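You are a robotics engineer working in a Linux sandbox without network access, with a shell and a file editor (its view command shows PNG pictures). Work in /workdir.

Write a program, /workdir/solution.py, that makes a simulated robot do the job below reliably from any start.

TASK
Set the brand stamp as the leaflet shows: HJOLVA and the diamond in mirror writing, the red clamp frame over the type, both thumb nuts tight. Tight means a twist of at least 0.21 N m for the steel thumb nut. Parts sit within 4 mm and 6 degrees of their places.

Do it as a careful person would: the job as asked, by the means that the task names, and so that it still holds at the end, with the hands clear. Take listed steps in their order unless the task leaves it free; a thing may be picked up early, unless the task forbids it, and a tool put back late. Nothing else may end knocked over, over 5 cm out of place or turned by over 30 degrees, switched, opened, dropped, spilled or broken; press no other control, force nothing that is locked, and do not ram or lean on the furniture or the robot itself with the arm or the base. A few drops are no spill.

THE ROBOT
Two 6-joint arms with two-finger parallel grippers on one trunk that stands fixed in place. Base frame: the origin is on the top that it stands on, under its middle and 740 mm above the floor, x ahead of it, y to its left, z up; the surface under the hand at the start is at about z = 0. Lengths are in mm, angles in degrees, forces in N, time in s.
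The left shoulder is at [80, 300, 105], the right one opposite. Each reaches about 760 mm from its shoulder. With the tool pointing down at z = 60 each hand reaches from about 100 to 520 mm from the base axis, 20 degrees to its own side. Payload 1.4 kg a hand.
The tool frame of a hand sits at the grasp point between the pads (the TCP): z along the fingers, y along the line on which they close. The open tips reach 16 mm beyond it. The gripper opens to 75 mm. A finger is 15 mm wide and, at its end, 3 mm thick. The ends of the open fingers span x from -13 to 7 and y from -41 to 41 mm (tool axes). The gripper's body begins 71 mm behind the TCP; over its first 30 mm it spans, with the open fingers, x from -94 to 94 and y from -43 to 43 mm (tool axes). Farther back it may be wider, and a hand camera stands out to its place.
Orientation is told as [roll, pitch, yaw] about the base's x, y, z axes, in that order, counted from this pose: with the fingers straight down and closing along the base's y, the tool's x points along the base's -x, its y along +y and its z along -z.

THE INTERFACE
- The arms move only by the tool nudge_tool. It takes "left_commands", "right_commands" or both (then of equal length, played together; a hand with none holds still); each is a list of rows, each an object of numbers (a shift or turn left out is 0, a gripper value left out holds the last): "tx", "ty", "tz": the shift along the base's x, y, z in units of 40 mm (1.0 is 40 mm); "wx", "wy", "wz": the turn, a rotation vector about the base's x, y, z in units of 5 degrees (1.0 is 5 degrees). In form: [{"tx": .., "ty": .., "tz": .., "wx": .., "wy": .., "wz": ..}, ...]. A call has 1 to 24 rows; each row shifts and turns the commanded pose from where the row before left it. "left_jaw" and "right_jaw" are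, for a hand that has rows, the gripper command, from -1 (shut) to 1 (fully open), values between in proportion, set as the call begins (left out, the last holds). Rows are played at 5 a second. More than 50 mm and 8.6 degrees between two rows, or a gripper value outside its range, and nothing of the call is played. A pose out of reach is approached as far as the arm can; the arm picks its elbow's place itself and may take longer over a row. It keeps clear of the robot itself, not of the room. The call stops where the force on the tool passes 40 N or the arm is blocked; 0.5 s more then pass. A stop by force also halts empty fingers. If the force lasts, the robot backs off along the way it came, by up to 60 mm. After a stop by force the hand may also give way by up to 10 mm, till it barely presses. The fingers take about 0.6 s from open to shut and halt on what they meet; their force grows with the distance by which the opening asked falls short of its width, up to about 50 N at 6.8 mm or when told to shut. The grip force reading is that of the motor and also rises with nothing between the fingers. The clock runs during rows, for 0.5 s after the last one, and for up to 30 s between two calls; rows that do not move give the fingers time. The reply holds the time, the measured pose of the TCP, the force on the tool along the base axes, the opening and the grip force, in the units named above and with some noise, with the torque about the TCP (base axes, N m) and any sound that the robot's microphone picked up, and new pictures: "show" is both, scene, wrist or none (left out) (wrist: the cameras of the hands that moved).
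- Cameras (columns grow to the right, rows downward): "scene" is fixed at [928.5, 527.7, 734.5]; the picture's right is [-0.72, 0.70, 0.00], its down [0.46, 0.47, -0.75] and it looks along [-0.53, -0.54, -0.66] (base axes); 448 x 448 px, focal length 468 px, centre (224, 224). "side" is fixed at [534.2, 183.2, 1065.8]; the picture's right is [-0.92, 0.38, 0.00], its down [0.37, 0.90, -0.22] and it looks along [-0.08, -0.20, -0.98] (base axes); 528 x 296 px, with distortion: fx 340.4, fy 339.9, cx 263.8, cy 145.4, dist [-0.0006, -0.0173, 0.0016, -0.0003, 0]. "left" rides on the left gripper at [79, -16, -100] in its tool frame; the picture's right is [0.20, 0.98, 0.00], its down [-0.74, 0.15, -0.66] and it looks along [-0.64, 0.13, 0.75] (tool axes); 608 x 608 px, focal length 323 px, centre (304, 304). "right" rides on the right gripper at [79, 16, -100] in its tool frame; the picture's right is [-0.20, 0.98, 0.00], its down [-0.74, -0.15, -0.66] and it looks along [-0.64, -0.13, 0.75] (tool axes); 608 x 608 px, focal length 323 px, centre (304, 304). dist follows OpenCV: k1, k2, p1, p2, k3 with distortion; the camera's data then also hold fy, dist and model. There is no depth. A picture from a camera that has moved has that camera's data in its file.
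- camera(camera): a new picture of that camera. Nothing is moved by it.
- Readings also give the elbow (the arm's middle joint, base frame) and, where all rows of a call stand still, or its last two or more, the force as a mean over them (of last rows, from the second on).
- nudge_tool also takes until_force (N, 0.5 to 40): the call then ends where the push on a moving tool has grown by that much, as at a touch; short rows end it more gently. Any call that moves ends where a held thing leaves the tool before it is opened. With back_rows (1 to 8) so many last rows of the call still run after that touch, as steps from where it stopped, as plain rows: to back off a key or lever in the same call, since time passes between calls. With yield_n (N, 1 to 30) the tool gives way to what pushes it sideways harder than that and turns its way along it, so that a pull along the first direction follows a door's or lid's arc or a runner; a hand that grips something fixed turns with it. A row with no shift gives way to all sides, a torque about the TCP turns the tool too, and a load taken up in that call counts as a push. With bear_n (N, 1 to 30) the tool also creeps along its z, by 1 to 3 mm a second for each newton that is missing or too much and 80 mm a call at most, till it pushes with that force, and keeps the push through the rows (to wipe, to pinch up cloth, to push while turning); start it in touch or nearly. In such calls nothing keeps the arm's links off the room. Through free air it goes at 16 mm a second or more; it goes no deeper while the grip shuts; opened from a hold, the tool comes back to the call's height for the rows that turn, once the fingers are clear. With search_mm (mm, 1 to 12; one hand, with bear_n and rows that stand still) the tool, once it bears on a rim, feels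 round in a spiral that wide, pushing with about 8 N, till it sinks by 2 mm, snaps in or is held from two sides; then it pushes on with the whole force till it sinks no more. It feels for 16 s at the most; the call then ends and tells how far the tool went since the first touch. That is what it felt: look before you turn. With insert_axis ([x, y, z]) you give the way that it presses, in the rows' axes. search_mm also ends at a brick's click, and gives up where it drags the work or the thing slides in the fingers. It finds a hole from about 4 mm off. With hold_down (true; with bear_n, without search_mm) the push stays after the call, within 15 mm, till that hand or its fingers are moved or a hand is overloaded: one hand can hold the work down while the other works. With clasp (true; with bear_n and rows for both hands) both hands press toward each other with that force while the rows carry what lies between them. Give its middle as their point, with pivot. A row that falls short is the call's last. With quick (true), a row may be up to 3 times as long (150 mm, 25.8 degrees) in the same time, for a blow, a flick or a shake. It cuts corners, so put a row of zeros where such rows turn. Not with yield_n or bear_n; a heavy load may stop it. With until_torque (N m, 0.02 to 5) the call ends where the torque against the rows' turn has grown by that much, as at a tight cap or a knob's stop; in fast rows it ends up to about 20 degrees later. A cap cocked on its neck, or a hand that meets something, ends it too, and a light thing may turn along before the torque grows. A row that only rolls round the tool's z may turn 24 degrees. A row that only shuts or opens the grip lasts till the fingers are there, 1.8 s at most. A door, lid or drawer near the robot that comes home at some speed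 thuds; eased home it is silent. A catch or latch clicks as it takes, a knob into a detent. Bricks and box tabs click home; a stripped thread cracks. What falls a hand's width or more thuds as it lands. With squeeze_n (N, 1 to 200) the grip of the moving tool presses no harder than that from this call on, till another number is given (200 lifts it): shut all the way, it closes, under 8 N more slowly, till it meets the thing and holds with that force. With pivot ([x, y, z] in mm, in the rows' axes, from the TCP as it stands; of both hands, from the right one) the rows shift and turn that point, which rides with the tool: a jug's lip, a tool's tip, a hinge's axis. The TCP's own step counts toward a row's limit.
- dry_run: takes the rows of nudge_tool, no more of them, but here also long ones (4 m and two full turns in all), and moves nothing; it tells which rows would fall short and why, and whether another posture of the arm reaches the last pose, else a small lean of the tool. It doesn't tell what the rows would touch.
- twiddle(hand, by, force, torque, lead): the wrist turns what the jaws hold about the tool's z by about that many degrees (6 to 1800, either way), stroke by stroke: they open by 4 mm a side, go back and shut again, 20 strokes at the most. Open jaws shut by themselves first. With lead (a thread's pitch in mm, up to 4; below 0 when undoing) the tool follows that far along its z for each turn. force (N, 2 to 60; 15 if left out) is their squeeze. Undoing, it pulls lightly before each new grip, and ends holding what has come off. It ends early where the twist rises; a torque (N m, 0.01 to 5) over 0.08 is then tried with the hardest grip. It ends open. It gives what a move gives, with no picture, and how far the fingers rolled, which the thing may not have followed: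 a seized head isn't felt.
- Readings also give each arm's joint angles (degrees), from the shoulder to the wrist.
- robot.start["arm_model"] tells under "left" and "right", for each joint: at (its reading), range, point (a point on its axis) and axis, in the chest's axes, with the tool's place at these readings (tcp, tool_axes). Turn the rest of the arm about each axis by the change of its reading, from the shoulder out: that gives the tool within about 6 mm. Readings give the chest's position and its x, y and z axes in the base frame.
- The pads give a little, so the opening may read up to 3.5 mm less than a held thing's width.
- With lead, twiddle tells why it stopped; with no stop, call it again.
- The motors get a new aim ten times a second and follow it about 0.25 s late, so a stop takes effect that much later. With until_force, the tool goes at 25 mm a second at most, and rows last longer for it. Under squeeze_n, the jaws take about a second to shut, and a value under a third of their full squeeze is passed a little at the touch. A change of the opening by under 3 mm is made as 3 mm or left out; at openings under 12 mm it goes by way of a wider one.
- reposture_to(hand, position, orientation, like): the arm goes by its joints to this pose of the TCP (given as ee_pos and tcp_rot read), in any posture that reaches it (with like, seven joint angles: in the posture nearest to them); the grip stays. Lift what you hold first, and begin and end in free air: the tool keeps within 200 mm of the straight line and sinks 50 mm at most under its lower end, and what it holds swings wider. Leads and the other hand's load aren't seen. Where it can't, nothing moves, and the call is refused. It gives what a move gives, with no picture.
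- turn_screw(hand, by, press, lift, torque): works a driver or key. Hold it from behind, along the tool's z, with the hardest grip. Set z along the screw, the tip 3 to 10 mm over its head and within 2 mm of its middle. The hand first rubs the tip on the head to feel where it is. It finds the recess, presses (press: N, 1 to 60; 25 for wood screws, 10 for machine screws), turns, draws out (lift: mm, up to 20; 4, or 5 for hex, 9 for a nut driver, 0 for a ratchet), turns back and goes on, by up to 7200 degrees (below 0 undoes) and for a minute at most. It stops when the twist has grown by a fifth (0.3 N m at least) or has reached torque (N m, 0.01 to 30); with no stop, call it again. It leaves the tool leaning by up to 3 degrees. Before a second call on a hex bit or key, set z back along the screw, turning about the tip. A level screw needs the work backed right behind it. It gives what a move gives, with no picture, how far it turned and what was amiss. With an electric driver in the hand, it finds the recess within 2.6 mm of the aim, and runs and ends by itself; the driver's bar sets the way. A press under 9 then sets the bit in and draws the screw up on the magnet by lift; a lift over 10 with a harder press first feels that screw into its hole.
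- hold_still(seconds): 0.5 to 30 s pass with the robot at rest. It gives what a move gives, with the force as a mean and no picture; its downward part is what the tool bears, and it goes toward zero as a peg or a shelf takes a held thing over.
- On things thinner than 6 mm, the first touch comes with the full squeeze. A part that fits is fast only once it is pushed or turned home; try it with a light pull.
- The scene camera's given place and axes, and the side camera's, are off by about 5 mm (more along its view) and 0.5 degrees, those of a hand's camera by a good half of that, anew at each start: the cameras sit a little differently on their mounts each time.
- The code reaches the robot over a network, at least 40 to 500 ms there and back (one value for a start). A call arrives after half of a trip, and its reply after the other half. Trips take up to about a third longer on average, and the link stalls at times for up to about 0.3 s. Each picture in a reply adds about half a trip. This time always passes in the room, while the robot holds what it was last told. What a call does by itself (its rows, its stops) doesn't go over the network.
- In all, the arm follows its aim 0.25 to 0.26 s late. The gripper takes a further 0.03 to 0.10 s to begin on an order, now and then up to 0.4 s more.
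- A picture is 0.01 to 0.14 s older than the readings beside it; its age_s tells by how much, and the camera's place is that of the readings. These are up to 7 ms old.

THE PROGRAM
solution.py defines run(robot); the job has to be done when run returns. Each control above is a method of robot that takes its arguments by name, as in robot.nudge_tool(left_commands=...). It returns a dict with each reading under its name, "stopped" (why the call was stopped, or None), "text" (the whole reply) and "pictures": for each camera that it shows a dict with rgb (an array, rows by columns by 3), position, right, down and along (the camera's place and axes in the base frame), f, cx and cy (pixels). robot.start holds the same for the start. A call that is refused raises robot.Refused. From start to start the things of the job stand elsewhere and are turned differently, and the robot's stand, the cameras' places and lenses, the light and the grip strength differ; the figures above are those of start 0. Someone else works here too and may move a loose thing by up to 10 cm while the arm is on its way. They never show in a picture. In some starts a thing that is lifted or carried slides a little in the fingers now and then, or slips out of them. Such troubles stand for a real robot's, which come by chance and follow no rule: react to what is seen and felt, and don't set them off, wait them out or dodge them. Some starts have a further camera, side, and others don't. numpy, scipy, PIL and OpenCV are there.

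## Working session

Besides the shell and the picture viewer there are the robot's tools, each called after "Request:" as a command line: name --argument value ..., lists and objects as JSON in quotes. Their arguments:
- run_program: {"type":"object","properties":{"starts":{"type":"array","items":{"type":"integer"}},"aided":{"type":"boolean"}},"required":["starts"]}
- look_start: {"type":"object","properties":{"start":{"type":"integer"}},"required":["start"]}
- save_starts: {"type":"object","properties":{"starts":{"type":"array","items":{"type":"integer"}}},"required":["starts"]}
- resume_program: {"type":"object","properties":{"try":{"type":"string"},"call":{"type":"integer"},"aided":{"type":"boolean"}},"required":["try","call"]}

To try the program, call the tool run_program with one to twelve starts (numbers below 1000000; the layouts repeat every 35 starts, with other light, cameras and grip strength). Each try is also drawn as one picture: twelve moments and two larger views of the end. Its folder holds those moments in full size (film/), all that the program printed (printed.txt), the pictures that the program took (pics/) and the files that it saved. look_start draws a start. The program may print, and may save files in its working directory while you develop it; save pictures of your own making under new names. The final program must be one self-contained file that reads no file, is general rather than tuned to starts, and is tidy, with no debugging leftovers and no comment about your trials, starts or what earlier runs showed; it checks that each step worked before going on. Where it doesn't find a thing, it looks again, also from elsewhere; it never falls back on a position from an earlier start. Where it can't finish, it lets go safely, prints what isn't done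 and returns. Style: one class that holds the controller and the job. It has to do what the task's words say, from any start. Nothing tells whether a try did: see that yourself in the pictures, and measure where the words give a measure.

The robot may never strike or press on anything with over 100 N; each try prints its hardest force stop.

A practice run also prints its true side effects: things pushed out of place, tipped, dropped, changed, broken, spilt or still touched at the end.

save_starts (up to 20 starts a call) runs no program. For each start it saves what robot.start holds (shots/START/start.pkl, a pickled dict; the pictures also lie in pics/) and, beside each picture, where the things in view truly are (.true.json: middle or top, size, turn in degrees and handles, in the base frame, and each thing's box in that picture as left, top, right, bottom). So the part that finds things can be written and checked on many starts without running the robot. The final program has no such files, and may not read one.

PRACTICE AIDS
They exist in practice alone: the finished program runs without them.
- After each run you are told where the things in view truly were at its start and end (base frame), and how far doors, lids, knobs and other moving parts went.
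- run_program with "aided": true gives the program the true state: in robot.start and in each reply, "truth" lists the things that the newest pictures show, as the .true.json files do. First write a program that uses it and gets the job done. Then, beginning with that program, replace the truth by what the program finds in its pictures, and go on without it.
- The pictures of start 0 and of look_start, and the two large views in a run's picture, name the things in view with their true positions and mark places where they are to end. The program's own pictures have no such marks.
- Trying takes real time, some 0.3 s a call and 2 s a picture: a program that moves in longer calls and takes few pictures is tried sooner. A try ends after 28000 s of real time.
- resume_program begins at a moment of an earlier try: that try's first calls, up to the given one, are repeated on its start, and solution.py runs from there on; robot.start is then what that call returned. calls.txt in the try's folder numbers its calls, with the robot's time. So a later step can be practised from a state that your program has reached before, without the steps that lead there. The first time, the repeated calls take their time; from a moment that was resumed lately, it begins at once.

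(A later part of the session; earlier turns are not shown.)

```bash
cd /workdir && cat src/e_room.py src/g_dbg.py; sed -n 1,330p src/f_job.py
```

```text
# ---------------------------------------------------------------- keeping clear of things
POLE, POLE_RADIUS, POLE_FOOT = np.array([-10, 0]), 32, (56, 70)          # the trunk's mast and its foot
LEAFLET_HALF, LEAFLET_FRONT, LEAFLET_TOP, LEAFLET_LEAN = 211, 99, 265, 30

# Balls (x, y, z, radius) that fill the hand and the arm's links.
FINGER = np.array([(x, r, z, r) for z, r, xs in [
    (13.5, 2.5, (-4, 4.5)), (5, 3, (-12, -4, 4)), (-5, 4, (-21, -9, 3)), (-18, 6, (-33, -15, 2)),
    (-34, 9, (-48, -24, 0)), (-55, 14, (-80, -55, -28, -4))] for x in xs])
PALM = np.array([(x, y, -78, 18) for x in (-80, -44, -8) for y in (-29, 0, 29)] + [(-44, 0, z, 35) for z in (-108, -140, -172)]
                + [(15, -4, -118, 15), (48, -10, -118, 15), (87, -17, -110, 26)], float)
LINK_BALLS = {1: np.array([(0, 0, z, 48.) for z in (70, 135, 200)]),
              2: np.array([(0, 0, 0, 52.), (45, 0, 55, 42), (110, 0, 60, 42), (180, 0, 60, 42)]),
              3: np.array([(0, 0, 0, 45.), (30, 0, 45, 42), (74, 0, 58, 46)])}

Room = namedtuple("Room", "boxes leaflet balls floor")


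def placed(pose, balls):
    points = app(pose, balls[:, :3])
    return np.concatenate([points, np.broadcast_to(balls[:, 3:], points.shape[:-1] + (1,))], -1)


def hand_balls(side, opening):
    finger = FINGER + [0, opening / 2, 0, 0]
    return np.vstack([finger, finger * [1, -1, 1, 1], PALM * [1, SIDE[side], 1, 1]])


def part_balls(name):
    """Balls that fill a part, in its own frame."""
    middle, half = SHAPE[name].middle, SHAPE[name].half
    radius = min(half.min(), 8)
    counts = np.ceil((half - radius) / 9).astype(int) + 1
    points = grid(*[np.linspace(m - h + radius, m + h - radius, n) for m, h, n in zip(middle, half, counts)])
    return np.c_[points, np.full(len(points), radius)]


def arm_balls(side, q, calibration, hand):
    foot = foot_error(side, calibration)
    frames = [foot @ f for f in links(side, q + calibration[:6])]
    return np.concatenate([placed(frames[k], balls) for k, balls in LINK_BALLS.items()] + [placed(frames[-1] @ TOOL, hand)], -2)


def solids(name, pose, margin):
    """The boxes (world to box, half sizes) that a part fills."""
    if name == "chase":
        boxes = [(0, 0, RIM / 2, 142, 38, RIM / 2)] + [(x, 0, STUD_TOP / 2, 4, 4, STUD_TOP / 2) for x in (-STUD, STUD)]
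    elif name in WIDTH:
        boxes = [(0, 0, 4, WIDTH[name] / 2, FOOT, 4), (0, 0, 17.5, WIDTH[name] / 2, 13, 17.5)]
    else:
        boxes = [(*SHAPE[name].middle, *SHAPE[name].half)]
    return [(inv(pose @ shift(*box[:3])), np.array(box[3:]) + margin) for box in boxes]


def box_distance(points, half):
    over = np.abs(points) - half
    return norm(np.maximum(over, 0)) + np.minimum(over.max(-1), 0)


def leaflet_distance(leaflet, points):
    """The distance to the leaflet on its stand, or to the wall behind it."""
    x, y, z = np.moveaxis(app(inv(leaflet), points), -1, 0)
    lean = np.radians(LEAFLET_LEAN)
    face = z * np.sin(lean) - (y + LEAFLET_FRONT) * np.cos(lean)
    past = np.maximum(np.maximum(face, z - LEAFLET_TOP), y - LEAFLET_FRONT)
    beside = np.abs(x) - LEAFLET_HALF
    sheet = np.where((past > 0) & (beside > 0), np.hypot(past, beside), np.maximum(past, beside))
    return np.minimum(sheet, LEAFLET_FRONT + 10 - y)


def clearance(balls, room):
    """The least gap between each set of balls and the room, up to 40 mm."""
    points, radius = balls[..., :3], balls[..., 3]
    mast = norm(points[..., :2] - POLE)
    gap = np.minimum(mast - POLE_RADIUS, np.maximum(mast - POLE_FOOT[0], points[..., 2] - POLE_FOOT[1])) - 10
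    gap = np.minimum(gap, points[..., 2] - room.floor + 8 * (radius < 5))
    foot = np.maximum(np.hypot(points[..., 0] - 60, np.abs(points[..., 1]) - 300) - 67, points[..., 2] - 180)
    gap = np.where(radius < 40, np.minimum(gap, foot), gap)
    if room.leaflet is not None:
        gap = np.minimum(gap, leaflet_distance(room.leaflet, points) - 12)
    low = points[..., 2] - radius < 90
    for back, half in room.boxes:
        gap[low] = np.minimum(gap[low], box_distance(app(back, points[low]), half))
    if room.balls is not None:
        square = (points ** 2).sum(-1)[..., None] - 2 * points @ room.balls[:, :3].T + (room.balls[:, :3] ** 2).sum(1)
        gap = np.minimum(gap, (np.sqrt(np.maximum(square, 0)) - room.balls[:, 3]).min(-1) - 25)
    return np.minimum((gap - radius).min(-1), 40)


def path_clearance(side, a, b, calibration, hand, room):
    count = int(np.abs((b - a) * [1, 1, 1, .6, .5, .4]).max() / 1.5) + 2
    return clearance(arm_balls(side, np.linspace(a, b, count), calibration, hand), room).min()


def route(side, start, goal, calibration, hand, room):
    """Joint waypoints of a clear way from start to goal, or None."""
    needed = min(12, clearance(arm_balls(side, np.array([start, goal]), calibration, hand), room).min() - 1.5)

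    def clear(a, b):
        return path_clearance(side, a, b, calibration, hand, room) >= needed

    if clear(start, goal):
        return [goal]
    random = np.random.default_rng(0)
    mix = random.uniform(-.15, 1.15, (600, 6))
    mix[:, 1:4] = mix[:, 1:2]
    vias = start + mix * (goal - start) + random.normal(size=(600, 6)) * [22, 0, 0, 0, 6, 10] * random.integers(0, 2, (600, 1))
    tools = forward(side, vias)
    back = unit(tools[:, :2, 3] - [60, 300 * SIDE[side]]) * -random.uniform(-30, 170, (600, 1))
    vias = inverse(side, shift(*back.T, random.uniform(5, 110, 600)) @ tools @ turn(1, -random.uniform(0, 25, 600)))
    vias = vias[leeway(vias) > 3]
    vias = vias[clearance(arm_balls(side, vias, calibration, hand), room) > 15]
    leaving, arriving = [], []
    for via in vias[np.argsort(norm(vias - start) + norm(vias - goal))[:120]]:
        leaves, arrives = clear(start, via), clear(via, goal)
        if leaves and arrives:
            return [via, goal]
        leaving, arriving = leaving + [via] * int(leaves), arriving + [via] * int(arrives)
    return next(([a, b, goal] for a in leaving[:12] for b in arriving[:12] if clear(a, b)), None)


# ---------------------------------------------------------------- ways to hold a part and to look at the table
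HOVER = 62
LOOKOUT, PARKED = np.array([0, -27, 108, 53, 0, 0.]), np.array([0, -21, 110, 75, 0, 0.])
LEANS = -40, -30, -20, -10, 0, 10, 20, 30, 38, 45, 50

Grip = namedtuple("Grip", "tool width skew cost")        # tables with one row for each way to hold a part


def grip_pose(name, around, lean, offset=0):
    """The tool in a part's frame, its fingertips reaching down to just above the foot."""
    angle = np.radians(lean)
    height = (15 if name in WIDTH else 1.5) + 5 * np.cos(angle) + 7 * np.abs(np.sin(angle))
    return turn(2, around) @ shift(offset, 0, height) @ DOWN @ turn(1, -np.asarray(lean)) @ shift(z=-11)


def grips_of(name, pose):
    """All ways to hold a part that lies so. A skewed grip on a type serves to move it where nothing else reaches."""
    if name in WIDTH:
        around, lean, offset, skew = grid((0, 90, 180, 270), LEANS, (-3, 0, 3), (0, -13, 13, -25, 25)).T
        width = np.where(around % 180 == 0, 26, WIDTH[name])
    elif name == "frame":
        around, lean, offset, skew = grid((0, 180), LEANS[:-1], (0, -25, 25, -50, 50, -85, 85, -112, 112), (0,)).T
        width = np.full(len(lean), 54)
    else:
        around, lean, offset, skew = grid(np.arange(0, 360, 20), LEANS[:-1], (0,), (0,)).T
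        width = np.full(len(lean), 28)
    cost = (lean / 22) ** 2 + np.abs(offset) / 10 + np.abs(skew) / 2
    if name not in WIDTH or pose[2, 2] > .95:
        return Grip(grip_pose(name, around, lean, offset), width, skew, cost)
    up = (pose @ turn(2, around))[:, 2, :3]
    level = turn(2, around) @ shift(z=WAIST) @ turn(1, np.degrees(np.arctan2(up[:, 0], up[:, 2]))) @ shift(z=-WAIST)
    cost = np.where(skew == 0, cost + (up[:, 1] / .2) ** 4, np.inf)
    return Grip(level @ grip_pose(name, 0, lean, offset), width, skew, cost)


def lean_of(tool):
    return np.degrees(np.arctan2(-tool[..., 2, 0], -tool[..., 2, 2]))


def righting_cost(tools):
    """For each way to hold a type: how far from upright it still is when the hand leans as far as it can."""
    lean = lean_of(tools)
    tilt = np.abs(lean - np.clip(lean, -36, 44))
    return np.where(tilt < 22, (tilt / 9) ** 2, 15 + 15 * (tilt > 110))


def ways_down(name, in_hand):
    """Ways to set a held part down, as (cost, its pose when let go, its pose at rest). It drops onto the nearest face."""
    tool = inv(in_hand)
    lean = lean_of(tool)
    if name not in WIDTH or -40 < lean < 50:
        return [(0, np.eye(4), np.eye(4))]
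    axis = int(abs(tool[1, 1]) > .7)
    sense, flat, ways = np.sign(tool[axis, 1]), (BACK_TILT, 90)[axis], []
    for quarters, rest in ((0, 0), (1, flat), (1, -flat), (2, 180)):
        wanted = lean_of(turn(axis, sense * rest) @ tool)
        for tilt in {wanted - np.clip(wanted, *limits) for limits in ((-36, 44), (-28, 34))}:
            if abs(tilt) < 23:
                poses = lying(name, turn(axis, sense * np.array([rest + tilt, rest])))
                ways.append((15 * quarters + (tilt / 9) ** 2, *poses))
    return ways


def above(tool, height=HOVER):
    """The pose from which the fingers come down on a grip."""
    way = [0, 0, 1] - .7 * tool[..., :3, 2] * [1, 1, 0]
    return pose_of(tool[..., :3, :3], tool[..., :3, 3] + height * way)


def overhang(name, tool):
    """How far the fingers stand out over a type's side toward its neighbour."""
    x, _, z, radius = np.moveaxis(placed(tool, FINGER), -1, 0)
    return np.maximum(np.where(z - radius < FACE, radius - x, 0).max(-1) - WIDTH[name] / 2, 0)


def viewpoints(side):
    swing, radius, height, pitch, roll = grid(np.arange(-45, 106, 15), np.arange(160, 530, 72), (145, 215),
                                              (-25, -10, 10, 28, 45), np.arange(-105, 106, 35)).T
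    q = inverse(side, planar(60, 300 * SIDE[side], -SIDE[side] * swing) @ shift(radius, 0, height) @ turn(1, -pitch) @ turn(2, roll) @ DOWN)
    return q[leeway(q) > 4]


def sight(cameras, points, free):
    """From 0 to 1, how well each camera shows a thing at each point."""
    seen = app(inv(cameras), points)
    distance = norm(seen)
    steep = (cameras[..., 2, 3, None] - points[:, 2]) / distance
    return inside(free, project(seen)) * (seen[..., 2] > 60) * ramp(steep, .45, .65) * ramp(-distance, -560, -280)


def well_inside(free):
    """From 0 to 1, how far each pixel lies from the rim of what the camera sees."""
    return ramp(cv2.distanceTransform(np.pad(np.uint8(free), 1), cv2.DIST_L2, 3)[1:-1, 1:-1], 15, 70)


import pickle
np.set_printoptions(precision=1,suppress=True,linewidth=170)
_log=open('log.txt','w',buffering=1)
def _say(self,*a): print('%4.0f'%self.reply['t'],*a,file=_log)
Typesetter.say=_say
def _keep(self):
    self.n=getattr(self,'n',0)+1;v=self.view
    for t in self.reply.get('truth',[]): self.__dict__.setdefault('tr',{})[t['name']+(str([round(c/40) for c in t['centre'][:2]]) if 'nut' in t['name'] else '')]=t
    pickle.dump(dict(t=self.reply['t'],side=v.side,joints=v.joints,free=np.packbits(v.free),cal=self.calibration,held=self.held,in_hand=self.in_hand,seated=self.seated,poses={n:self.pose(n) for n in self.spot},leaflet=self.leaflet,truth=self.reply.get('truth'),width=self.opening(v.side)),open('v%03d.pkl'%self.n,'wb'))
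Typesetter.keep=_keep
def _audit(self):
    self.say('MAP',{n:self.spots[i].round(1).tolist() for n,i in self.spot.items()})
    for s in SIDE: self.say('CAL',s,self.calibration[s].round(2).tolist())
    self.say('SD',np.sqrt(np.diag(self.covariance))[:34].round(2).tolist())
Typesetter.audit=_audit
class _Rec:
    def __init__(s,r,j): s._r=r;s._j=j;s.n=0;s.Refused=r.Refused;s.start=r.start
    def __getattr__(s,k):
        def call(**kw):
            s.n+=1;return getattr(s._r,k)(**kw)
        return call
_init=Typesetter.__init__
def _init2(self,robot): _init(self,_Rec(robot,self))
Typesetter.__init__=_init2
def _checkpoint(self,name):
    self.say('CHECKPOINT',self.robot.n,name)
    pickle.dump({k:v for k,v in self.__dict__.items() if k not in('robot','reply','view','tr')},open('c%04d.pkl'%self.robot.n,'wb'))
Typesetter.checkpoint=_checkpoint
_play=Typesetter.play;_jl=open('joints.txt','w',buffering=1)
def _play2(self,side,aims,opening=None,show='none',**o):
    import sys
    _play(self,side,aims,opening,show,**o)
    print(repr((sys._getframe(1).f_code.co_name,sys._getframe(2).f_code.co_name,round(self.reply['t'],1),side,len(aims),self.held,*[np.round(a,3).tolist() for a in (self.aim[side],self.reading(side),self.goal[side],self.joints(side))])),file=_jl)
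Typesetter.play=_play2
# ---------------------------------------------------------------- the job
LOOSE = ["chase", *WIDTH, "frame", *NUTS]
RELEASE = {"frame": 68, **dict.fromkeys(NUTS, 37)}       # the opening that lets a fitted part go
TWIST = .34                                              # N m that a nut has to bear, with a margin over the task's
DRAG_STEP = 20
Sighting = namedtuple("Sighting", "side joints pose weight spot")


class Typesetter:
    """Drives both arms, keeps a map of the parts and sets the stamp. A step that fails raises RuntimeError."""

    def __init__(self, robot):
        self.robot, self.reply = robot, robot.start
        self.calibration = {side: CALIBRATION.copy() for side in SIDE}
        self.aim, self.goal, self.trail, self.first = {}, {}, {}, {}
        self.parking, self.working = {}, None
        self.held, self.in_hand = None, None      # the part in the working hand, and its pose in the tool's frame
        self.spots, self.guesses = [], []         # every place (x, y, yaw) where a part has been seen standing
        self.spot = {}                            # for each part on the table, which of these it stands at
        self.seated = {}                          # for each part in the stamp, its pose on the chase
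        self.astray = {}                          # for each part that neither stands nor sits right, its pose
        self.last_at, self.glimpsed = {}, {}      # where parts that are off the map were last, and where they seemed to be
        self.confirmed = None                     # the part that a look from a good viewpoint has just found in its place
        self.fallen = set()                       # types that have to be stood on the table before they are fitted
        self.lane = []                            # the room that the chase is about to be drawn through
        self.relays, self.stud = dict.fromkeys(LOOSE, 0), {}
        self.sightings, self.covariance = [], np.diag(np.tile(CALIBRATION_SD, 2) ** 2)
        self.leaflet, self.surveyed, self.snapshots, self.view = None, False, [], None
        self.tight = set()
        self.target, self.failures = None, []     # the arm and tool pose last aimed for, and those that went wrong

    # ------------------------------------------------------------ moving an arm
    def reading(self, side):
        rotation = Rotation.from_euler("xyz", self.reply[side + "_tcp_rot"], degrees=True).as_matrix()
< truncated lines 284-317 >
...ims[1:], counts)])
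        rows = rows_through(forward(side, aims))
        if opening is not None:
            options[side + "_jaw"] = float(np.clip(opening / 37.5 - 1, -1, 1))
        for i in range(0, len(rows), 24):
            options[side + "_commands"] = rows[i:i + 24]
            self.reply = self.robot.nudge_tool(show=show if i + 24 >= len(rows) else "none", **options)
            self.aim[side] = aims[min(i + 24, len(rows))]
            if reason := self.reply["stopped"]:
                self.take_over(side)
                raise RuntimeError(f"the {side} arm was stopped: {reason}")

    def wait(self, side, rows=1, **options):
        self.play(side, [self.aim[side]] * rows, **options)

    def aim_for(self, side, q, trail, force=(0, 0, 0)):
        """The aim that brings the joints to q against gravity and friction, and pushes with a force."""
        weight = own_weight(side, q)
        load = 1.7 * (self.held is not None and self.held not in NUTS)
        return (q - (BEND + DROOP) * weight + trail * (FRICTION + PLAY + FRICTION_BY_LOAD * np.abs(weight))
                + aim_for_force(side, q, np.add(force, [0, 0, load])))

    def glide(self, side, path, force=(0, 0, 0), **options):
        if leeway(path).min() < -2:
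            raise RuntimeError(f"the {side} arm does not reach that far")
        trails = []
        for step in np.diff(np.vstack([self.goal[side], path]), axis=0):
            self.trail[side] = np.clip(self.trail[side] + step / .15, -1, 1)
            trails.append(self.trail[side])
        aims = self.aim_for(side, path, np.array(trails), force)
        self.goal[side] = path[-1]
        self.play(side, np.vstack([aims, aims[-1]]), **options)

    def line(self, side, tool, step=7., **options):
        start = true_tool(side, self.goal[side], self.calibration[side])
        way = untwist(inv(start) @ tool)
        count = int(max(norm(way[:3]), 3 * norm(way[3:])) / step) + 1
        self.glide(side, self.joints_for(side, between(start, tool, count)), **options)

    def push(self, side, force):
        self.glide(side, self.goal[side][None], force=force)

    def swing(self, side, waypoints, **options):
        path = [self.goal[side][None]]
        for q in waypoints:
            start = path[-1][-1]
            tools = forward(side, np.linspace(start, q, 21))
            steps = untwist(inv(tools[:-1]) @ tools[1:]) * 20
            t = np.linspace(0, 1, int(max(norm(steps[:, :3]).max() / 30, norm(steps[:, 3:]).max() / 6)) + 3)[1:, None]
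            path.append(start + (t - .3 * np.sin(2 * np.pi * t) / (2 * np.pi)) * (q - start))
        self.glide(side, np.vstack(path[1:]), **options)
        if np.abs(self.joints(side) - self.goal[side]).max() > 6:
            self.take_over(side)
            raise RuntimeError(f"the {side} arm did not arrive")

    def settle(self, side, tolerance=.8, tries=7):
        """Creeps against the joints' friction until the tool is where it should be."""
        for _ in range(tries):
            wanted, tool = true_tool(side, self.goal[side], self.calibration[side]), self.tool(side)
            miss = (tool - wanted)[:3, 3] * [1, 1, .5]
            if norm(miss) < tolerance and norm(untwist(tool @ inv(wanted))[3:]) < tolerance:
                return
            error = self.goal[side] - self.joints(side)
            way, off = np.sign(error), np.abs(error) > [.08, .2, .2, .15, .2, .3]
            expected = self.aim_for(side, self.goal[side], way)
            further = way * np.maximum(way * self.aim[side] + np.clip(.7 * np.abs(error), .12, 3), way * expected - .4)
            aim = np.where(way == np.sign(self.aim[side] - self.reading(side)), further, expected - .15 * way)
            self.trail[side] = np.where(off, way, self.trail[side])
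            self.play(side, [np.where(off, aim, self.aim[side])] * 2)

    def wiggle(self, side, sideways, down, axes=np.eye(2, 3)):
        """Pushes down and, in turn, toward all sides."""
        aim = self.aim_for(side, self.goal[side], self.trail[side] * [0, 1, 1, 0, 0, 0], [0, 0, -down])
        circle = sideways * np.array(arc(0, 0, 1, 1, 0, 720, 22)) @ axes
        self.play(side, [aim + aim_for_force(side, self.goal[side], force) for force in circle] + [aim])

    # ------------------------------------------------------------ finding a way
    def balls(self, side, opening):
        held = [placed(self.in_hand, part_balls(self.held))] if self.held and side == self.working else []
        return np.vstack([hand_balls(side, opening), *held])

    def other_arm(self, side):
        other = next(s for s in SIDE if s != side)
        balls = arm_balls(other, self.parking.get(other, self.goal[other]), self.calibration[other], hand_balls(other, 14))
        return np.vstack([balls, *[(60, 300 * SIDE[other], z, 55) for z in (20, 90)]])

    def room(self, side, without=()):
        boxes = [box for name in [*self.spot, *self.seated, *self.astray] if name not in without
                 for box in solids(name, self.pose(name), 0 if name == "chase" or name in self.seated else 3)]
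        return Room(boxes, self.leaflet, self.other_arm(side), 0 if self.surveyed else 45)

    def travel(self, side, goal, opening=None):
        if self.working not in (None, side):
            self.park()
        self.working = side
        hand = self.balls(side, max(opening or 0, self.opening(side)))
        waypoints = route(side, self.goal[side], goal, self.calibration[side], hand, self.room(side))
        if waypoints is None:
            raise RuntimeError(f"there is no clear way for the {side} arm")
        self.swing(side, waypoints, opening=opening)

    def approach(self, side, tool, height=HOVER, opening=None):
        """Takes the hand to a pose above a tool pose, and makes sure that the robot lets it go down from there."""
        self.target = side, tool
        self.travel(side, self.joints_for(side, above(tool, height)), opening)
        aims = [self.aim[side], self.aim_for(side, self.joints_for(side, tool), 0)]
        if "body" in self.robot.dry_run(**{side + "_commands": rows_through(forward(side, aims))})["text"]:
            raise RuntimeError(f"the {side} hand would come too close to the robot")

    def park(self):
        if self.working:
            self.travel(self.working, self.parking[self.working], 14)
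        self.working = None

    def strain(self, side, tools):
        """How awkward it is for an arm to come down to each tool pose; infinite out of reach."""
        q = self.joints_for(side, np.stack([tools, above(tools)]))
        room = leeway(q).min(0)
        return np.where(room > 3, 20 / np.maximum(room, 1) + (np.nan_to_num(q[0, ..., 4]) / 35) ** 2, np.inf)

    def effort(self, side, tools, opening, room):
        """The strain, with a cost for tight room on top."""
        cost, opening = self.strain(side, tools), np.broadcast_to(opening, len(tools))
        for arm, failed in self.failures:
            apart = untwist(inv(failed) @ tools)
            cost += 5 * (arm == side) * ((norm(apart[:, :3]) < 30) & (norm(apart[:, 3:]) < 26))
        for width in np.unique(opening):
            i = np.nonzero(np.isfinite(cost) & (opening == width))[0]
            for height in (0, 20, HOVER):
                balls = arm_balls(side, self.joints_for(side, above(tools[i], height)), self.calibration[side], hand_balls(side, width))
                gap = clearance(balls, room)
                cost[i] += np.where(gap > 0, np.maximum(8 - gap, 0) / 6, np.inf)
                i = i[gap > 0]
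        return cost

    # ------------------------------------------------------------ the map
    def pose(self, name):
        if name in self.seated:
            return self.pose("chase") @ self.seated[name]
        return self.astray[name] if name in self.astray else planar(*self.spots[self.spot[name]])

    def forget(self, name):
        self.last_at[name] = self.pose(name)[:2, 3]
        for places in (self.spot, self.seated, self.astray, self.glimpsed):
            places.pop(name, None)

    def enter(self, name, pose):
        """Gives a part a new place on the table, where no other part can stand."""
        for other in list(self.spot):
            if other not in ("chase", "frame") and name not in ("chase", "frame") and norm((self.pose(other) - pose)[:2, 3]) < 17:
                self.forget(other)
        self.astray.pop(name, None)
        self.spot[name] = len(self.spots)
        self.spots.append(np.array([pose[0, 3], pose[1, 3], yaw_of(pose)]))
        self.guesses.append(self.spots[-1])

    def misfits(self, sightings, state):
        calibration, spots = dict(zip(SIDE, state[:34].reshape(2, -1))), state[34:].reshape(-1, 3)
        sides, q, seen, weights, spot = (np.array(column) for column in zip(*sightings))
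        for side in set(sides):
            i = sides == side
            seen[i] = true_tool(side, q[i], calibration[side]) @ true_mount(side, calibration[side]) @ seen[i]
        return (weights @ untwist(inv(seen) @ planar(*spots[spot].T))[..., None])[..., 0]

    def linearise(self, sightings, state):
        misfits = self.misfits(sightings, state)
        slopes = np.zeros(misfits.shape + state.shape)
        starts = [np.array([17 * (s.side == "right") for s in sightings]), np.array([34 + 3 * s.spot for s in sightings])]
        for start, size in zip(starts, (17, 3)):
            for k in range(size):
                step = np.zeros_like(state)
                step[start + k] = .01
                slopes[np.arange(len(start)), :, start + k] = (self.misfits(sightings, state + step) - misfits) / .01
        return misfits, slopes

    def state(self):
        return np.concatenate([*self.calibration.values(), *self.spots])

    def solve(self):
        """Adjusts both arms' calibration and all places to all sightings."""
        state, expected = self.state(), np.concatenate([CALIBRATION, CALIBRATION, *self.guesses])
        prior = 1 / np.r_[CALIBRATION_SD, CALIBRATION_SD, [40, 40, 15] * len(self.spots)] ** 2
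        for _ in range(3):
            misfits, slopes = self.linearise(self.sightings, state)
            trust = np.minimum(1, 3 / norm(misfits))[:, None]
            slopes, misfits = (slopes * trust[..., None] ** .5).reshape(-1, len(state)), (misfits * trust ** .5).ravel()
            info, pull = slopes.T @ slopes + np.diag(prior), slopes.T @ misfits + prior * (state - expected)
            for k, (side, (q, position)) in enumerate(self.first.items()):
                own = slice(17 * k, 17 * k + 17)
                miss = np.array([true_tool(side, q, c)[:3, 3] - position for c in state[own] + .01 * np.eye(18, 17, -1)])
                slope = (miss[1:] - miss[0]) / .01
                info[own, own] += slope @ slope.T
                pull[own] += slope @ miss[0]
            self.covariance = np.linalg.inv(info)
            state = state - self.covariance @ pull
        self.calibration, self.spots = dict(zip(SIDE, state[:34].reshape(2, -1))), list(state[34:].reshape(-1, 3))

    def sighting(self, name, fit):
        return Sighting(self.view.side, self.view.joints, fit.pose, fit_weight(fit, SHAPE[name]), self.spot.get(name))

    def surprise(self, name, fit):
        """How badly a fit agrees with the place where the part was: about 6 if it is still there."""
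        if name not in self.spot:
            return np.inf
        misfit, slope = (a[0] for a in self.linearise([self.sighting(name, fit)], self.state()))
        covariance = np.diag(np.tile([9., 9, 4], len(self.spots) + 12)[2:])
        covariance[:len(self.covariance), :len(self.covariance)] = self.covariance
        return misfit @ np.linalg.solve(slope @ covariance @ slope.T + np.eye(6), misfit)

    def note(self, name, fit):
        """Enters a part that was seen on the table, at a new place if it is no longer at its old one."""
        surprise, pose = self.surprise(name, fit), self.camera() @ fit.pose
        self.say("  saw", name, "q %.2f n %d s %.0f" % (fit.quality, fit.count, surprise), untwist(pose) if surprise > 70 else "")  #dbg
        if surprise > 70:
            if self.surveyed and name == "frame" and (pose[2, 3] > 6 or pose[2, 2] < .995):
                self.spot.pop(name, None)
                self.astray[name] = pose
                return
            if name in self.spot and norm((pose - self.pose(name))[:2, 3]) < 25 and norm(app(fit.pose, SHAPE[name].middle)) > 280:
                return
            self.enter(name, pose)
        self.sightings.append(self.sighting(name, fit))

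    # ------------------------------------------------------------ looking
    def camera(self):
        return true_tool(self.view.side, self.view.joints, self.calibration[self.view.side]) @ self.mount(self.view.side)

    def scene(self, name):
        """The parts that may hide this one in the newest picture, or lie behind it."""
        back = inv(self.camera())
        names = [*self.seated, "chase"] if "chase" in self.spot else []
        held = [(SHAPE[self.held], inv(self.mount(self.view.side)) @ self.in_hand)] if self.held not in (None, name) else []
        return [(SHAPE[other], back @ self.pose(other)) for other in names if other != name] + held

    def measure(self, name, poses, spread, reaches=(8, 5, 3, 2.5), known=False):
        """The best fit of a part from some poses in the room, if the newest picture bears it out."""
        others = self.scene(name)
        fit = best_fit(self.view, SHAPE[name], [inv(self.camera()) @ pose for pose in poses], spread, others, reaches)
        if fit is None:
            return None
        quality, count, colour = (.77, 17, .45) if name in WIDTH else (.8, 17, .85) if name in NUTS else (.75, 40, .7)
        if (known or name not in NUTS) and fit.quality > .85 and fit.count > 2 * count:
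            colour /= 2
        if known and name in ("chase", "frame"):
            quality, count = (.65, 0) if fit.count > 100 else (quality, 20)
        sharp = fit.quality > quality + .1 * (fit.count < 32) and fit.count >= count
        if sharp and agreement(self.view, SHAPE[name], fit.pose, others)[1] > colour:
            return fit
        self.say("  no", name, "q %.2f n %d" % (fit.quality, fit.count), np.array(agreement(self.view, SHAPE[name], fit.pose, others))) if fit.quality > .6 else None  #dbg
        return None

    def snap(self, side):
        self.wait(side, show="wrist")
        rgb, camera = self.reply["pictures"][side]["rgb"], self.tool(side) @ self.mount(side)
        free = beside_hand(self.mount(side), self.opening(side)) & beside_balls(camera, self.other_arm(side))
        if not self.surveyed:
            self.snapshots.append((side, self.joints(side), rgb, free))
        if self.leaflet is not None:
            free = free & beside_leaflet(camera, self.leaflet)
        self.view = View(side, self.joints(side), balanced(rgb, camera, free), free)
        self.keep()  #dbg

    def same_way_round(self, name, pose):
```

```bash
cd /workdir && sed -n 28,66p src/f_job.py; echo ......; sed -n 330,700p src/f_job.py
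```

```text
        self.leaflet, self.surveyed, self.snapshots, self.view = None, False, [], None
        self.tight = set()
        self.target, self.failures = None, []     # the arm and tool pose last aimed for, and those that went wrong

    # ------------------------------------------------------------ moving an arm
    def reading(self, side):
        rotation = Rotation.from_euler("xyz", self.reply[side + "_tcp_rot"], degrees=True).as_matrix()
        return inverse(side, pose_of(rotation @ DOWN[:3, :3], self.reply[side + "_ee_pos"]))

    def joints(self, side):
        q = self.reading(side)
        return q + BEND * own_weight(side, q) - PLAY * np.tanh((self.aim.get(side, q) - q) / .3)

    def tool(self, side):
        return true_tool(side, self.joints(side), self.calibration[side])

    def mount(self, side):
        return true_mount(side, self.calibration[side])

    def joints_for(self, side, tool):
        return inverse(side, inv(foot_error(side, self.calibration[side])) @ tool) - self.calibration[side][:6]

    def opening(self, side):
        return self.reply[side + "_width"]

    def take_over(self, side):
        """Makes the arm's commanded pose a known one: the one where it stands."""
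        q = self.reading(side)
        self.goal[side], self.trail[side] = self.joints(side), np.zeros(6)
        self.aim[side] = np.clip(q - DROOP * own_weight(side, q), LOW + 1, HIGH - 1)
        tool = forward(side, self.aim[side])
        angles = Rotation.from_matrix(tool[:3, :3] @ DOWN[:3, :3].T).as_euler("xyz", degrees=True)
        self.reply = self.robot.reposture_to(hand=side, position=tool[:3, 3].tolist(), orientation=angles.tolist())

    def play(self, side, aims, opening=None, show="none", **options):
        """Sends the motors through a list of joint aims."""
        aims = np.vstack([self.aim[side], aims])
        tools = forward(side, aims)
        steps = untwist(inv(tools[:-1]) @ tools[1:])
......
    def same_way_round(self, name, pose):
        turned = name in EITHER_WAY_ROUND and name in self.spot and self.pose(name)[:2, 0] @ pose[:2, 0] < 0
        return pose @ turn(2, 180 * turned)

    def look(self, side, expected=None):
        """Takes a wrist picture and enters all that it shows. Returns the names of the parts that were seen."""
        self.snap(side)
        self.say("look", side)  #dbg
        if self.held:
            self.check_hand(side)
        camera, fits = self.camera(), {}
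        wanted = [name for name in LOOSE if name not in self.seated and name != self.held]
        for name, pose in find_types(self.view, camera):
            if name in wanted and not fits.get(name) and not self.on_chase(pose):
                poses = self.same_way_round(name, pose) @ turn(2, [0, 15, -15, 30, -30] if name == "O" else [0])
                fits[name] = self.measure(name, poses, [15, 15, 15, 4, 4, 6])
                self.glimpsed[name] = pose[:2, 3]
        for name in {"chase", "frame"} & set(wanted):
            pose, share = find_bar(self.view, camera, name)
            found = [self.same_way_round(name, pose)] if share > .4 else []
            known = [self.pose(name)] if name in self.spot else []
            fits[name] = self.measure(name, known + found, [12, 12, 12, 3, 3, 3])
        fits.update(self.nuts_in_view([name for name in NUTS if name in wanted]))
        fits = {name: fit for name, fit in fits.items() if fit}
        for name, fit in fits.items():
            self.note(name, fit)
        if expected in self.spot and expected not in fits and (fit := self.follow(expected)):
            fits[expected] = fit
            self.note(expected, fit)
        if fits:
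            self.solve()
        lost = [name for name in wanted if self.surveyed and name not in self.spot and name not in fits and name != "chase"]
        return list(fits) + [name for name in lost if self.find_astray(name)]

    def find_astray(self, name):
        """Whether the newest picture shows a part that has toppled or has come to lie on top of others."""
        camera = self.camera()
        fit = self.follow(name) if name in self.astray else None
        if name in WIDTH and not (fit and fit.quality > .9):
            parts = [(SHAPE[other], inv(camera) @ self.pose(other)) for other in self.spot] + self.scene(name)
            for pixel, patch in brass_blobs(self.view, parts):
                spot = on_plane(camera, pixel[None], WAIST)[0]
                if norm(spot - camera[:3, 3]) < 450 and abs(spot[1]) < 600:
                    poses, cover = outline_poses(camera, name, pixel, patch, FLOOR * self.on_chase(shift(*spot)))
                    self.say("  blob", spot, "%.2f" % cover)  #dbg
                    if cover > .65:
                        self.glimpsed[name] = spot[:2]
                    if cover > .75 and norm(spot - camera[:3, 3]) < 330:
                        found = self.measure(name, poses, [7, 7, 7, 8, 8, 8])
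                        fit = found if found and not (fit and fit.quality > found.quality - .05) else fit
        elif not fit and name == "frame":
            found = [find_bar(self.view, camera, name, level) for level in (12, 26, 40)]
            fit = self.measure(name, [pose for pose, share in found if share > .4], [12, 12, 12, 10, 8, 4], (14, 8, 5, 3, 2.5))
        elif not fit and name in NUTS:
            poses = [pose for level in (RIM, NUT_HOME, FLOOR + GLYPH_TOP) for pose in find_nuts(self.view, camera, level)
                     if self.on_chase(pose) and not any(norm((pose - self.pose(nut))[:2, 3]) < 20 for nut in self.seated if nut in NUTS)]
            fit = self.measure(name, poses, [8, 8, 8, 8, 8, 1], known=True)
        if fit:
            self.astray[name] = camera @ fit.pose
            self.say("  astray", name, untwist(self.astray[name]), "tilt %.0f q %.2f n %d" % (np.degrees(np.arccos(self.astray[name][2, 2])), fit.quality, fit.count))  #dbg
        return bool(fit)

    def follow(self, name):
        """A part's fit near the pose where it is thought to be."""
        poses = shift([0, 4, -4, 0, 0], [0, 0, 0, 4, -4]) @ self.pose(name)
        return self.measure(name, poses, [6, 6, 6, 2, 2, 1] if name in NUTS else [6, 6, 6, 3, 3, 4], known=True)

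    def share_in_view(self, name):
        return agreement(self.view, SHAPE[name], inv(self.camera()) @ self.pose(name), self.scene(name))[0]

    def on_chase(self, pose):
        return "chase" in self.spot and box_distance(app(inv(self.pose("chase")), pose[:3, 3]), SHAPE["chase"].half) < 5

    def nuts_in_view(self, names):
        """The nuts look alike, so each one that is seen is taken for the one that it fits best."""
        poses = [pose for pose in find_nuts(self.view, self.camera()) if not self.on_chase(pose)] if names else []
        fits = [fit for pose in poses if (fit := self.measure(NUTS[0], [pose], [8, 8, 5, 2, 2, 1]))]
        pairs = []
        for k, fit in enumerate(fits):
            for name in names:
                if name not in self.spot:
                    pairs.append((70, k, name))
                elif norm((self.camera() @ fit.pose - self.pose(name))[:2, 3]) < 130:
                    pairs.append((self.surprise(name, fit), k, name))
        taken = {}
        for _, k, name in sorted(pairs):
            if name not in taken and k not in taken.values():
                taken[name] = k
        return {name: fits[k] for name, k in taken.items()}

    def check_hand(self, side):
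        """Measures how the held part sits in the fingers."""
        if self.opening(side) < 15:
            raise RuntimeError(f"the {self.held} has left the fingers")
        spread = [5, 2, 5, 2, 2, 2] if self.held in NUTS else [6, 6, 6, 3, 5, 3]
        tool = self.tool(side)
        poses = [tool @ shift(x, 0, z) @ self.in_hand for x, z in ((0, 0), (0, 5), (5, 0), (-5, 0), (0, 10))]
        if fit := self.measure(self.held, poses, spread, known=True):
            change = untwist(inv(self.in_hand) @ self.mount(side) @ fit.pose)
            self.say("  in hand", change, "q %.2f n %d" % (fit.quality, fit.count))  #dbg
            if fit.quality > .9 or max(norm(change[:3]), norm(change[3:])) < 8:
                self.in_hand = self.mount(side) @ fit.pose

    def look_at(self, points, weights, used, expected=None):
        """Looks from the viewpoint that shows most of some weighted points. Returns the parts that were seen."""
        choices = []
        for side in [self.working] if self.held else SIDE:
            q = viewpoints(side)
            cameras = true_tool(side, q, self.calibration[side]) @ self.mount(side)
            gain = sight(cameras, points, well_inside(beside_hand(self.mount(side), 14))) @ weights
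            gain *= (1 - np.abs(q - self.goal[side]).max(1) / 700) * (1 if side == self.working else .8)
            for other, before in used:
                gain *= np.minimum(1, norm(q - before) / 50) if other == side else 1
            best = np.argsort(-gain)[:300]
            gap = clearance(arm_balls(side, q[best], self.calibration[side], self.balls(side, 14)), self.room(side))
            choices += [(gain[i], side, q[i]) for i in best[gap > 22][:1]]
        _, side, q = max(choices, key=lambda choice: choice[0])
        used.append((side, q))
        self.travel(side, q, None if self.held else 14)
        return self.look(side, expected)

    def search(self, names, views=30):
        """Looks over the table, first of all where they were last, until these parts are on the map."""
        points = grid(np.arange(20, 860, 28), np.arange(-520, 600, 28), [20])
        weights = np.exp(-(norm(points[:, :2] - [330, 50]) / 480) ** 2)
        weights *= (leaflet_distance(self.leaflet, points) > 15) & (norm(points[:, :2] - POLE) > POLE_FOOT[0])
        for name in set(names) & set(self.last_at):
            weights *= 1 + 200 * np.exp(-(norm(points[:, :2] - self.last_at[name]) / 110) ** 4)
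        used = []
        while missing := [name for name in names if name not in self.spot and name not in self.astray]:
            if len(used) == views:
                raise LookupError(f"the {' and the '.join(missing)} cannot be found")
            hints = [norm(points[:, :2] - self.glimpsed.pop(name)) < 30 for name in missing if name in self.glimpsed]
            self.look_at(points, weights + .1 * weights.sum() * sum(hints), used)
            for share, free in ((.85, self.view.free), (.55, beside_hand(self.mount(self.view.side), 14))):
                weights *= 1 - share * sight(self.camera(), points, well_inside(free))

    def inspect(self, name):
        """Looks at the whole of a part that is on the map, and searches for it if it is not there."""
        if name not in self.spot and name not in self.astray:
            return
        shape, pose, used = SHAPE[name], self.pose(name), []
        points = app(pose, shape.middle + shape.half * grid(np.linspace(-1, 1, 7), (-1, 1), [0]))
        if not any(name in self.look_at(points, np.ones(len(points)), used, name) for _ in range(2)):
            self.forget(name)
            self.search([name])
        self.confirmed = name

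    def place_leaflet(self, near=None):
        """Matches the leaflet's print to the pictures so far; to one arm's alone if the two arms' do not agree."""
        scene = self.robot.start["pictures"]["scene"]
        camera = pose_of(np.c_[scene["right"], scene["down"], scene["along"]], scene["position"])
        fixed = [(scene["rgb"], np.ones(scene["rgb"].shape[:2], bool), camera, scene["f"])] * (near is None)
        for sides in (SIDE, ["left"], ["right"]):
            pictures = [(rgb, free, true_tool(side, q, self.calibration[side]) @ self.mount(side), FOCAL)
                        for side, q, rgb, free in self.snapshots if side in sides]
            place, weight = find_leaflet(pictures + fixed, near)
            self.say("leaflet", sides, place, "%.2f" % weight)  #dbg
            if weight > .25:
                self.leaflet = planar(*place)
                return

    def survey(self):
        """Finds the leaflet, which the arms must keep clear of, and then all parts."""
        for side in SIDE:
            self.first[side] = self.joints(side), np.array(self.reply[side + "_ee_pos"])
            self.take_over(side)
        for side in SIDE:
            self.look(side)
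        for swing, roll in ((22, 0), (38, 0), (22, 50), (22, -50)):
            for side in SIDE:
                self.swing(side, [LOOKOUT + np.array([-swing, 0, 0, 0, 0, roll]) * SIDE[side]], opening=14)
                self.look(side)
            self.place_leaflet()
            if self.leaflet is not None:
                break
        else:
            raise LookupError("the leaflet cannot be found")
        for name in [name for name in self.spot if leaflet_distance(self.leaflet, self.pose(name)[:3, 3]) < -15]:
            del self.spot[name]
        for side in SIDE:
            choices = PARKED + np.outer([0, -12, -25], np.eye(6)[0]) * SIDE[side]
            gap = clearance(arm_balls(side, choices, CALIBRATION, hand_balls(side, 14)), Room([], self.leaflet, None, 0))
            self.parking[side] = choices[np.argmax(np.minimum(gap, 35))]
            self.swing(side, [self.parking[side]])
        self.search(LOOSE)
        self.inspect("chase")
        self.place_leaflet([*self.leaflet[:2, 3], yaw_of(self.leaflet)])
        self.surveyed, self.snapshots = True, []
        self.audit()  #dbg

    # ------------------------------------------------------------ choosing a grip
    def row_end(self, name):
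        """Where along the chase the types before this one end."""
        before = list(WIDTH)[:list(WIDTH).index(name)]
        packed = sum(WIDTH[other] for other in before) - POCKET_END
        return max(packed, self.seated[before[-1]][0, 3] + WIDTH[before[-1]] / 2) if before else packed

    def goals(self, name):
        """The poses on the chase that are right for a part."""
        if name in NUTS:
            return shift(self.stud[name], 0, THREAD_START) @ turn(2, np.arange(0, 360, 20))
        place = shift(z=RIM) if name == "frame" else shift(min(self.row_end(name), POCKET_END - WIDTH[name]) + WIDTH[name] / 2, 0, FLOOR)
        return place @ turn(2, [0, 180] if name in EITHER_WAY_ROUND else [0])

    def fitting_effort(self, side, name, tools):
        """For each way to hold a part, what it costs to fit it so, and the best of its goals."""
        goals = self.goals(name)
        on_chase = (goals[:, None] @ tools).reshape(-1, 4, 4)
        _, first, same = np.unique(on_chase.round(2).reshape(-1, 16) + 0, axis=0, return_index=True, return_inverse=True)
        poses = self.pose("chase") @ on_chase[first]
        cost = self.effort(side, poses, RELEASE.get(name, 35), self.room(side, [name])) + self.strain(side, shift(z=25) @ poses)
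        cost = cost[same.ravel()].reshape(len(goals), -1)
        if name in WIDTH:
            cost += np.where(np.abs(tools[:, 1, 1]) > .99, 0, np.inf)
            cost += overhang(name, turn(2, yaw_of(goals))[:, None] @ tools) * {"diamond": 0, "J": .6, "H": 2}.get(name, .3)
        return cost.min(0), goals[cost.argmin(0)]

    def grip_options(self, name, use=None):
        """The best ways to take a part for a use, as (cost, arm, grip, opening, whether that grip itself serves the use)."""
        grips, options = grips_of(name, self.pose(name)), []
        serving, detour = dict.fromkeys(SIDE, np.inf), 0
        if name in WIDTH and name in self.astray:
            detour = righting_cost(grips.tool)
        elif use:
            serving = {side: use(side, name, grips.tool)[0] for side in SIDE}
            detour = min((cost + grips.cost).min() for cost in serving.values()) + 5 + 20 * self.relays[name]
            if np.isinf(detour):
                raise LookupError(f"no arm reaches to where the {name} has to go")
        tools = self.pose(name) @ turn(2, grips.skew) @ grips.tool
        for side in SIDE:
            for spare, extra in ((24, 0), (13, 3), (7, 9)):
                opening = np.minimum(grips.width + spare + .4 * np.abs(grips.skew), 75)
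                taking = self.effort(side, tools, opening, self.room(side, [name])) + grips.cost + extra + .5 * (side != self.working)
                for direct, cost in ((True, taking + serving[side] + 5 * (grips.skew != 0)), (False, taking + detour)):
                    k = cost.argmin()
                    options.append((cost[k], side, Grip(*(column[k] for column in grips)), opening[k], direct))
        return sorted((option for option in options if np.isfinite(option[0])), key=lambda option: option[0])

    def choose_spot(self, side, name, use, release, rest):
        """The cost and the pose of a free place for the held part, from which an arm can take it on; or None."""
        spots = planar(*grid(np.arange(130, 500, 30), np.arange(-330, 361, 30), np.arange(0, 360, 30)).T)
        tools = spots @ release @ inv(self.in_hand)
        cost = self.strain(side, tools) + norm((tools - self.tool(side))[:, :2, 3]) / 400
        cost += norm((spots - self.pose("chase"))[:, :2, 3]) / 150 if use else remoteness(spots[:, :3, 3]) / 150
        spots, tools, cost = (a[np.isfinite(cost)] for a in (spots, tools, cost))
        rooms = {other: self.room(other) for other in SIDE}
        free = clearance(placed(spots @ rest, part_balls(name)), rooms[side]._replace(floor=-99, boxes=rooms[side].boxes + self.lane))
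        cost += np.where(free > 14, np.maximum(35 - free, 0) / 8, np.inf)
        grips, onward, totals = grips_of(name, rest), [], []
        for other in SIDE:
            serving = grips.cost + (righting_cost(grips.tool) if rest[2, 2] < .9 else use(other, name, grips.tool)[0] if use else 0)
            for k in np.argsort(serving)[:4]:
                onward.append((other, k))
                totals.append(cost + np.minimum(serving[k] + self.strain(other, spots @ rest @ grips.tool[k]), 500 + norm(spots[:, :2, 3] - [250, 0])))
        totals = np.array(totals)
        for option, i in zip(*np.unravel_index(np.argsort(totals, axis=None)[:1500], totals.shape)):
            (other, k), total = onward[option], totals[option, i]
            total += self.effort(side, tools[i:i + 1], min(self.opening(side) + 20, 75), rooms[side])[0]
            if total < 500:
                total += self.effort(other, spots[i:i + 1] @ rest @ grips.tool[k], min(grips.width[k] + 24, 75), rooms[other])[0]
            if np.isfinite(total):
                return total, spots[i]
        return None

    # ------------------------------------------------------------ taking and putting down
    def take(self, side, name, grip, opening):
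        """Takes a part and lifts it. Returns False if a look from close by calls for a new plan."""
        tool = self.pose(name) @ turn(2, grip.skew) @ grip.tool
        self.approach(side, tool, opening=opening)
        sure, self.confirmed = self.confirmed == name, None
        for height in (28, 0):
            seen = name in self.look(side, name)
            if name not in (*self.spot, *self.astray) or not (seen or sure or height == 0 and self.share_in_view(name) < .8):
                self.rise(side)
                self.inspect(name)
                raise RuntimeError(f"the {name} was not seen under the hand")
            planned, tool = tool, self.pose(name) @ turn(2, grip.skew) @ grip.tool
            change = untwist(inv(planned) @ tool)
            blocked = np.isinf(self.effort(side, tool[None], opening, self.room(side, [name]))[0])
            if blocked or max(norm(change[:3]), 1.4 * norm(change[3:])) > 14:
                self.rise(side)
                return False
            self.line(side, above(tool, height), 5)
            self.settle(side, 1.3, 2)
        self.say("  pre", untwist(inv(tool) @ self.tool(side)))  #dbg
        if self.tool(side)[2, 3] - tool[2, 3] > 5:
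            raise RuntimeError(f"the fingers did not get down beside the {name}")
        self.wait(side, 5, opening=0, squeeze_n=200)
        wider = self.opening(side) - grip.width
        in_hand = inv(turn(2, np.sign(grip.skew) * np.clip((wider + .4) / .26, 0, abs(grip.skew))) @ grip.tool)
        in_hand[[0, 2], 3] = (inv(self.tool(side)) @ self.pose(name))[[0, 2], 3]
        self.forget(name)
        self.say("  shut", self.opening(side))  #dbg
        if not -3.5 < wider < 2 + abs(grip.skew) / 3:
            raise RuntimeError(f"the fingers did not get hold of the {name}")
        self.held, self.in_hand = name, in_hand
        self.line(side, above(tool), 6)
        return True

    def let_go(self, side, opening):
        """Opens the fingers and draws them up."""
        self.held = None
        self.push(side, [0, 0, 0])
        self.wait(side, 3, opening=opening)
        self.rise(side)

    def rise(self, side):
        tool = true_tool(side, self.goal[side], self.calibration[side])
        height = np.clip(88 - tool[2, 3], 0, HOVER)
        ways = np.array([shift(z=height) @ tool, above(tool, height)])
        self.line(side, ways[int(leeway(self.joints_for(side, ways[0])) < 1)], 6)

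    def put_down(self, use=None):
        """Sets the held part on the table, upright if the hand can turn it so far."""
        side, name = self.working, self.held
        choices = [(cost + found[0], found[1] @ release, found[1] @ rest) for cost, release, rest in ways_down(name, self.in_hand)
                   if (found := self.choose_spot(side, name, use, release, rest))]
        if not choices:
            raise RuntimeError(f"there is no room to put the {name} down")
        _, release, rest = min(choices, key=lambda choice: choice[0])
        self.say("RELAY", name, untwist(release), "%.0f" % lean_of(release @ inv(self.in_hand)))  #dbg
        self.approach(side, release @ inv(self.in_hand))
        self.look(side)
        tool, opening, room = release @ inv(self.in_hand), min(self.opening(side) + 20, 75), self.room(side)
        if (clearance(placed(rest, part_balls(name)), room._replace(floor=-99)) < 6
                or clearance(placed(tool, hand_balls(side, opening)), room._replace(floor=-8)) < -2):
            raise RuntimeError("the place is no longer free")
        self.line(side, above(tool, 10))
        self.settle(side, 1.5, 2)
        self.line(side, shift(z=-1) @ tool, 3, force=[0, 0, -2.5])
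        pose = shift(*(self.tool(side) @ self.in_hand - release)[:2, 3]) @ rest
        self.relays[name] += 1
        if rest[2, 2] > .9:
            self.enter(name, pose)
        else:
            self.astray[name] = pose
        self.let_go(side, opening)
        if name in self.fallen:
            self.fallen.remove(name)
            self.relays[name] = 0
            self.inspect(name)

    def fetch(self, name, use=None):
        """One move toward holding a part in a way that serves a use. Returns the goal for that use once it is held so."""
        if self.held not in (None, name):
            self.put_down()
        direct = name not in self.fallen
        if not self.held:
            self.search([name])
            options = self.grip_options(name, use)
            if not options:
                self.inspect(name)
                raise RuntimeError(f"the fingers cannot get at the {name}")
            cost, side, grip, opening, direct = options[0]
            self.say("PLAN", name, "%.1f" % cost, side, untwist(grip.tool @ DOWN), grip.skew, opening, direct)  #dbg
            self.fallen |= {name} & set(self.astray) & set(WIDTH)
            if not self.take(side, name, grip, opening):
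                return None
        if use and direct:
            cost, goal = (a[0] for a in use(self.working, name, inv(self.in_hand)[None]))
            if np.isfinite(cost):
                return goal
        self.put_down(use)
        return None

    # ------------------------------------------------------------ bringing things within reach
    def trailing(self, stud, heading):
        """The chase's poses, a step apart, as it trails after a stud that is pulled one way."""
        head, tail = app(self.pose("chase"), [(stud, 0, 0), (-.47 * stud, 0, 0)])
        poses = []
```

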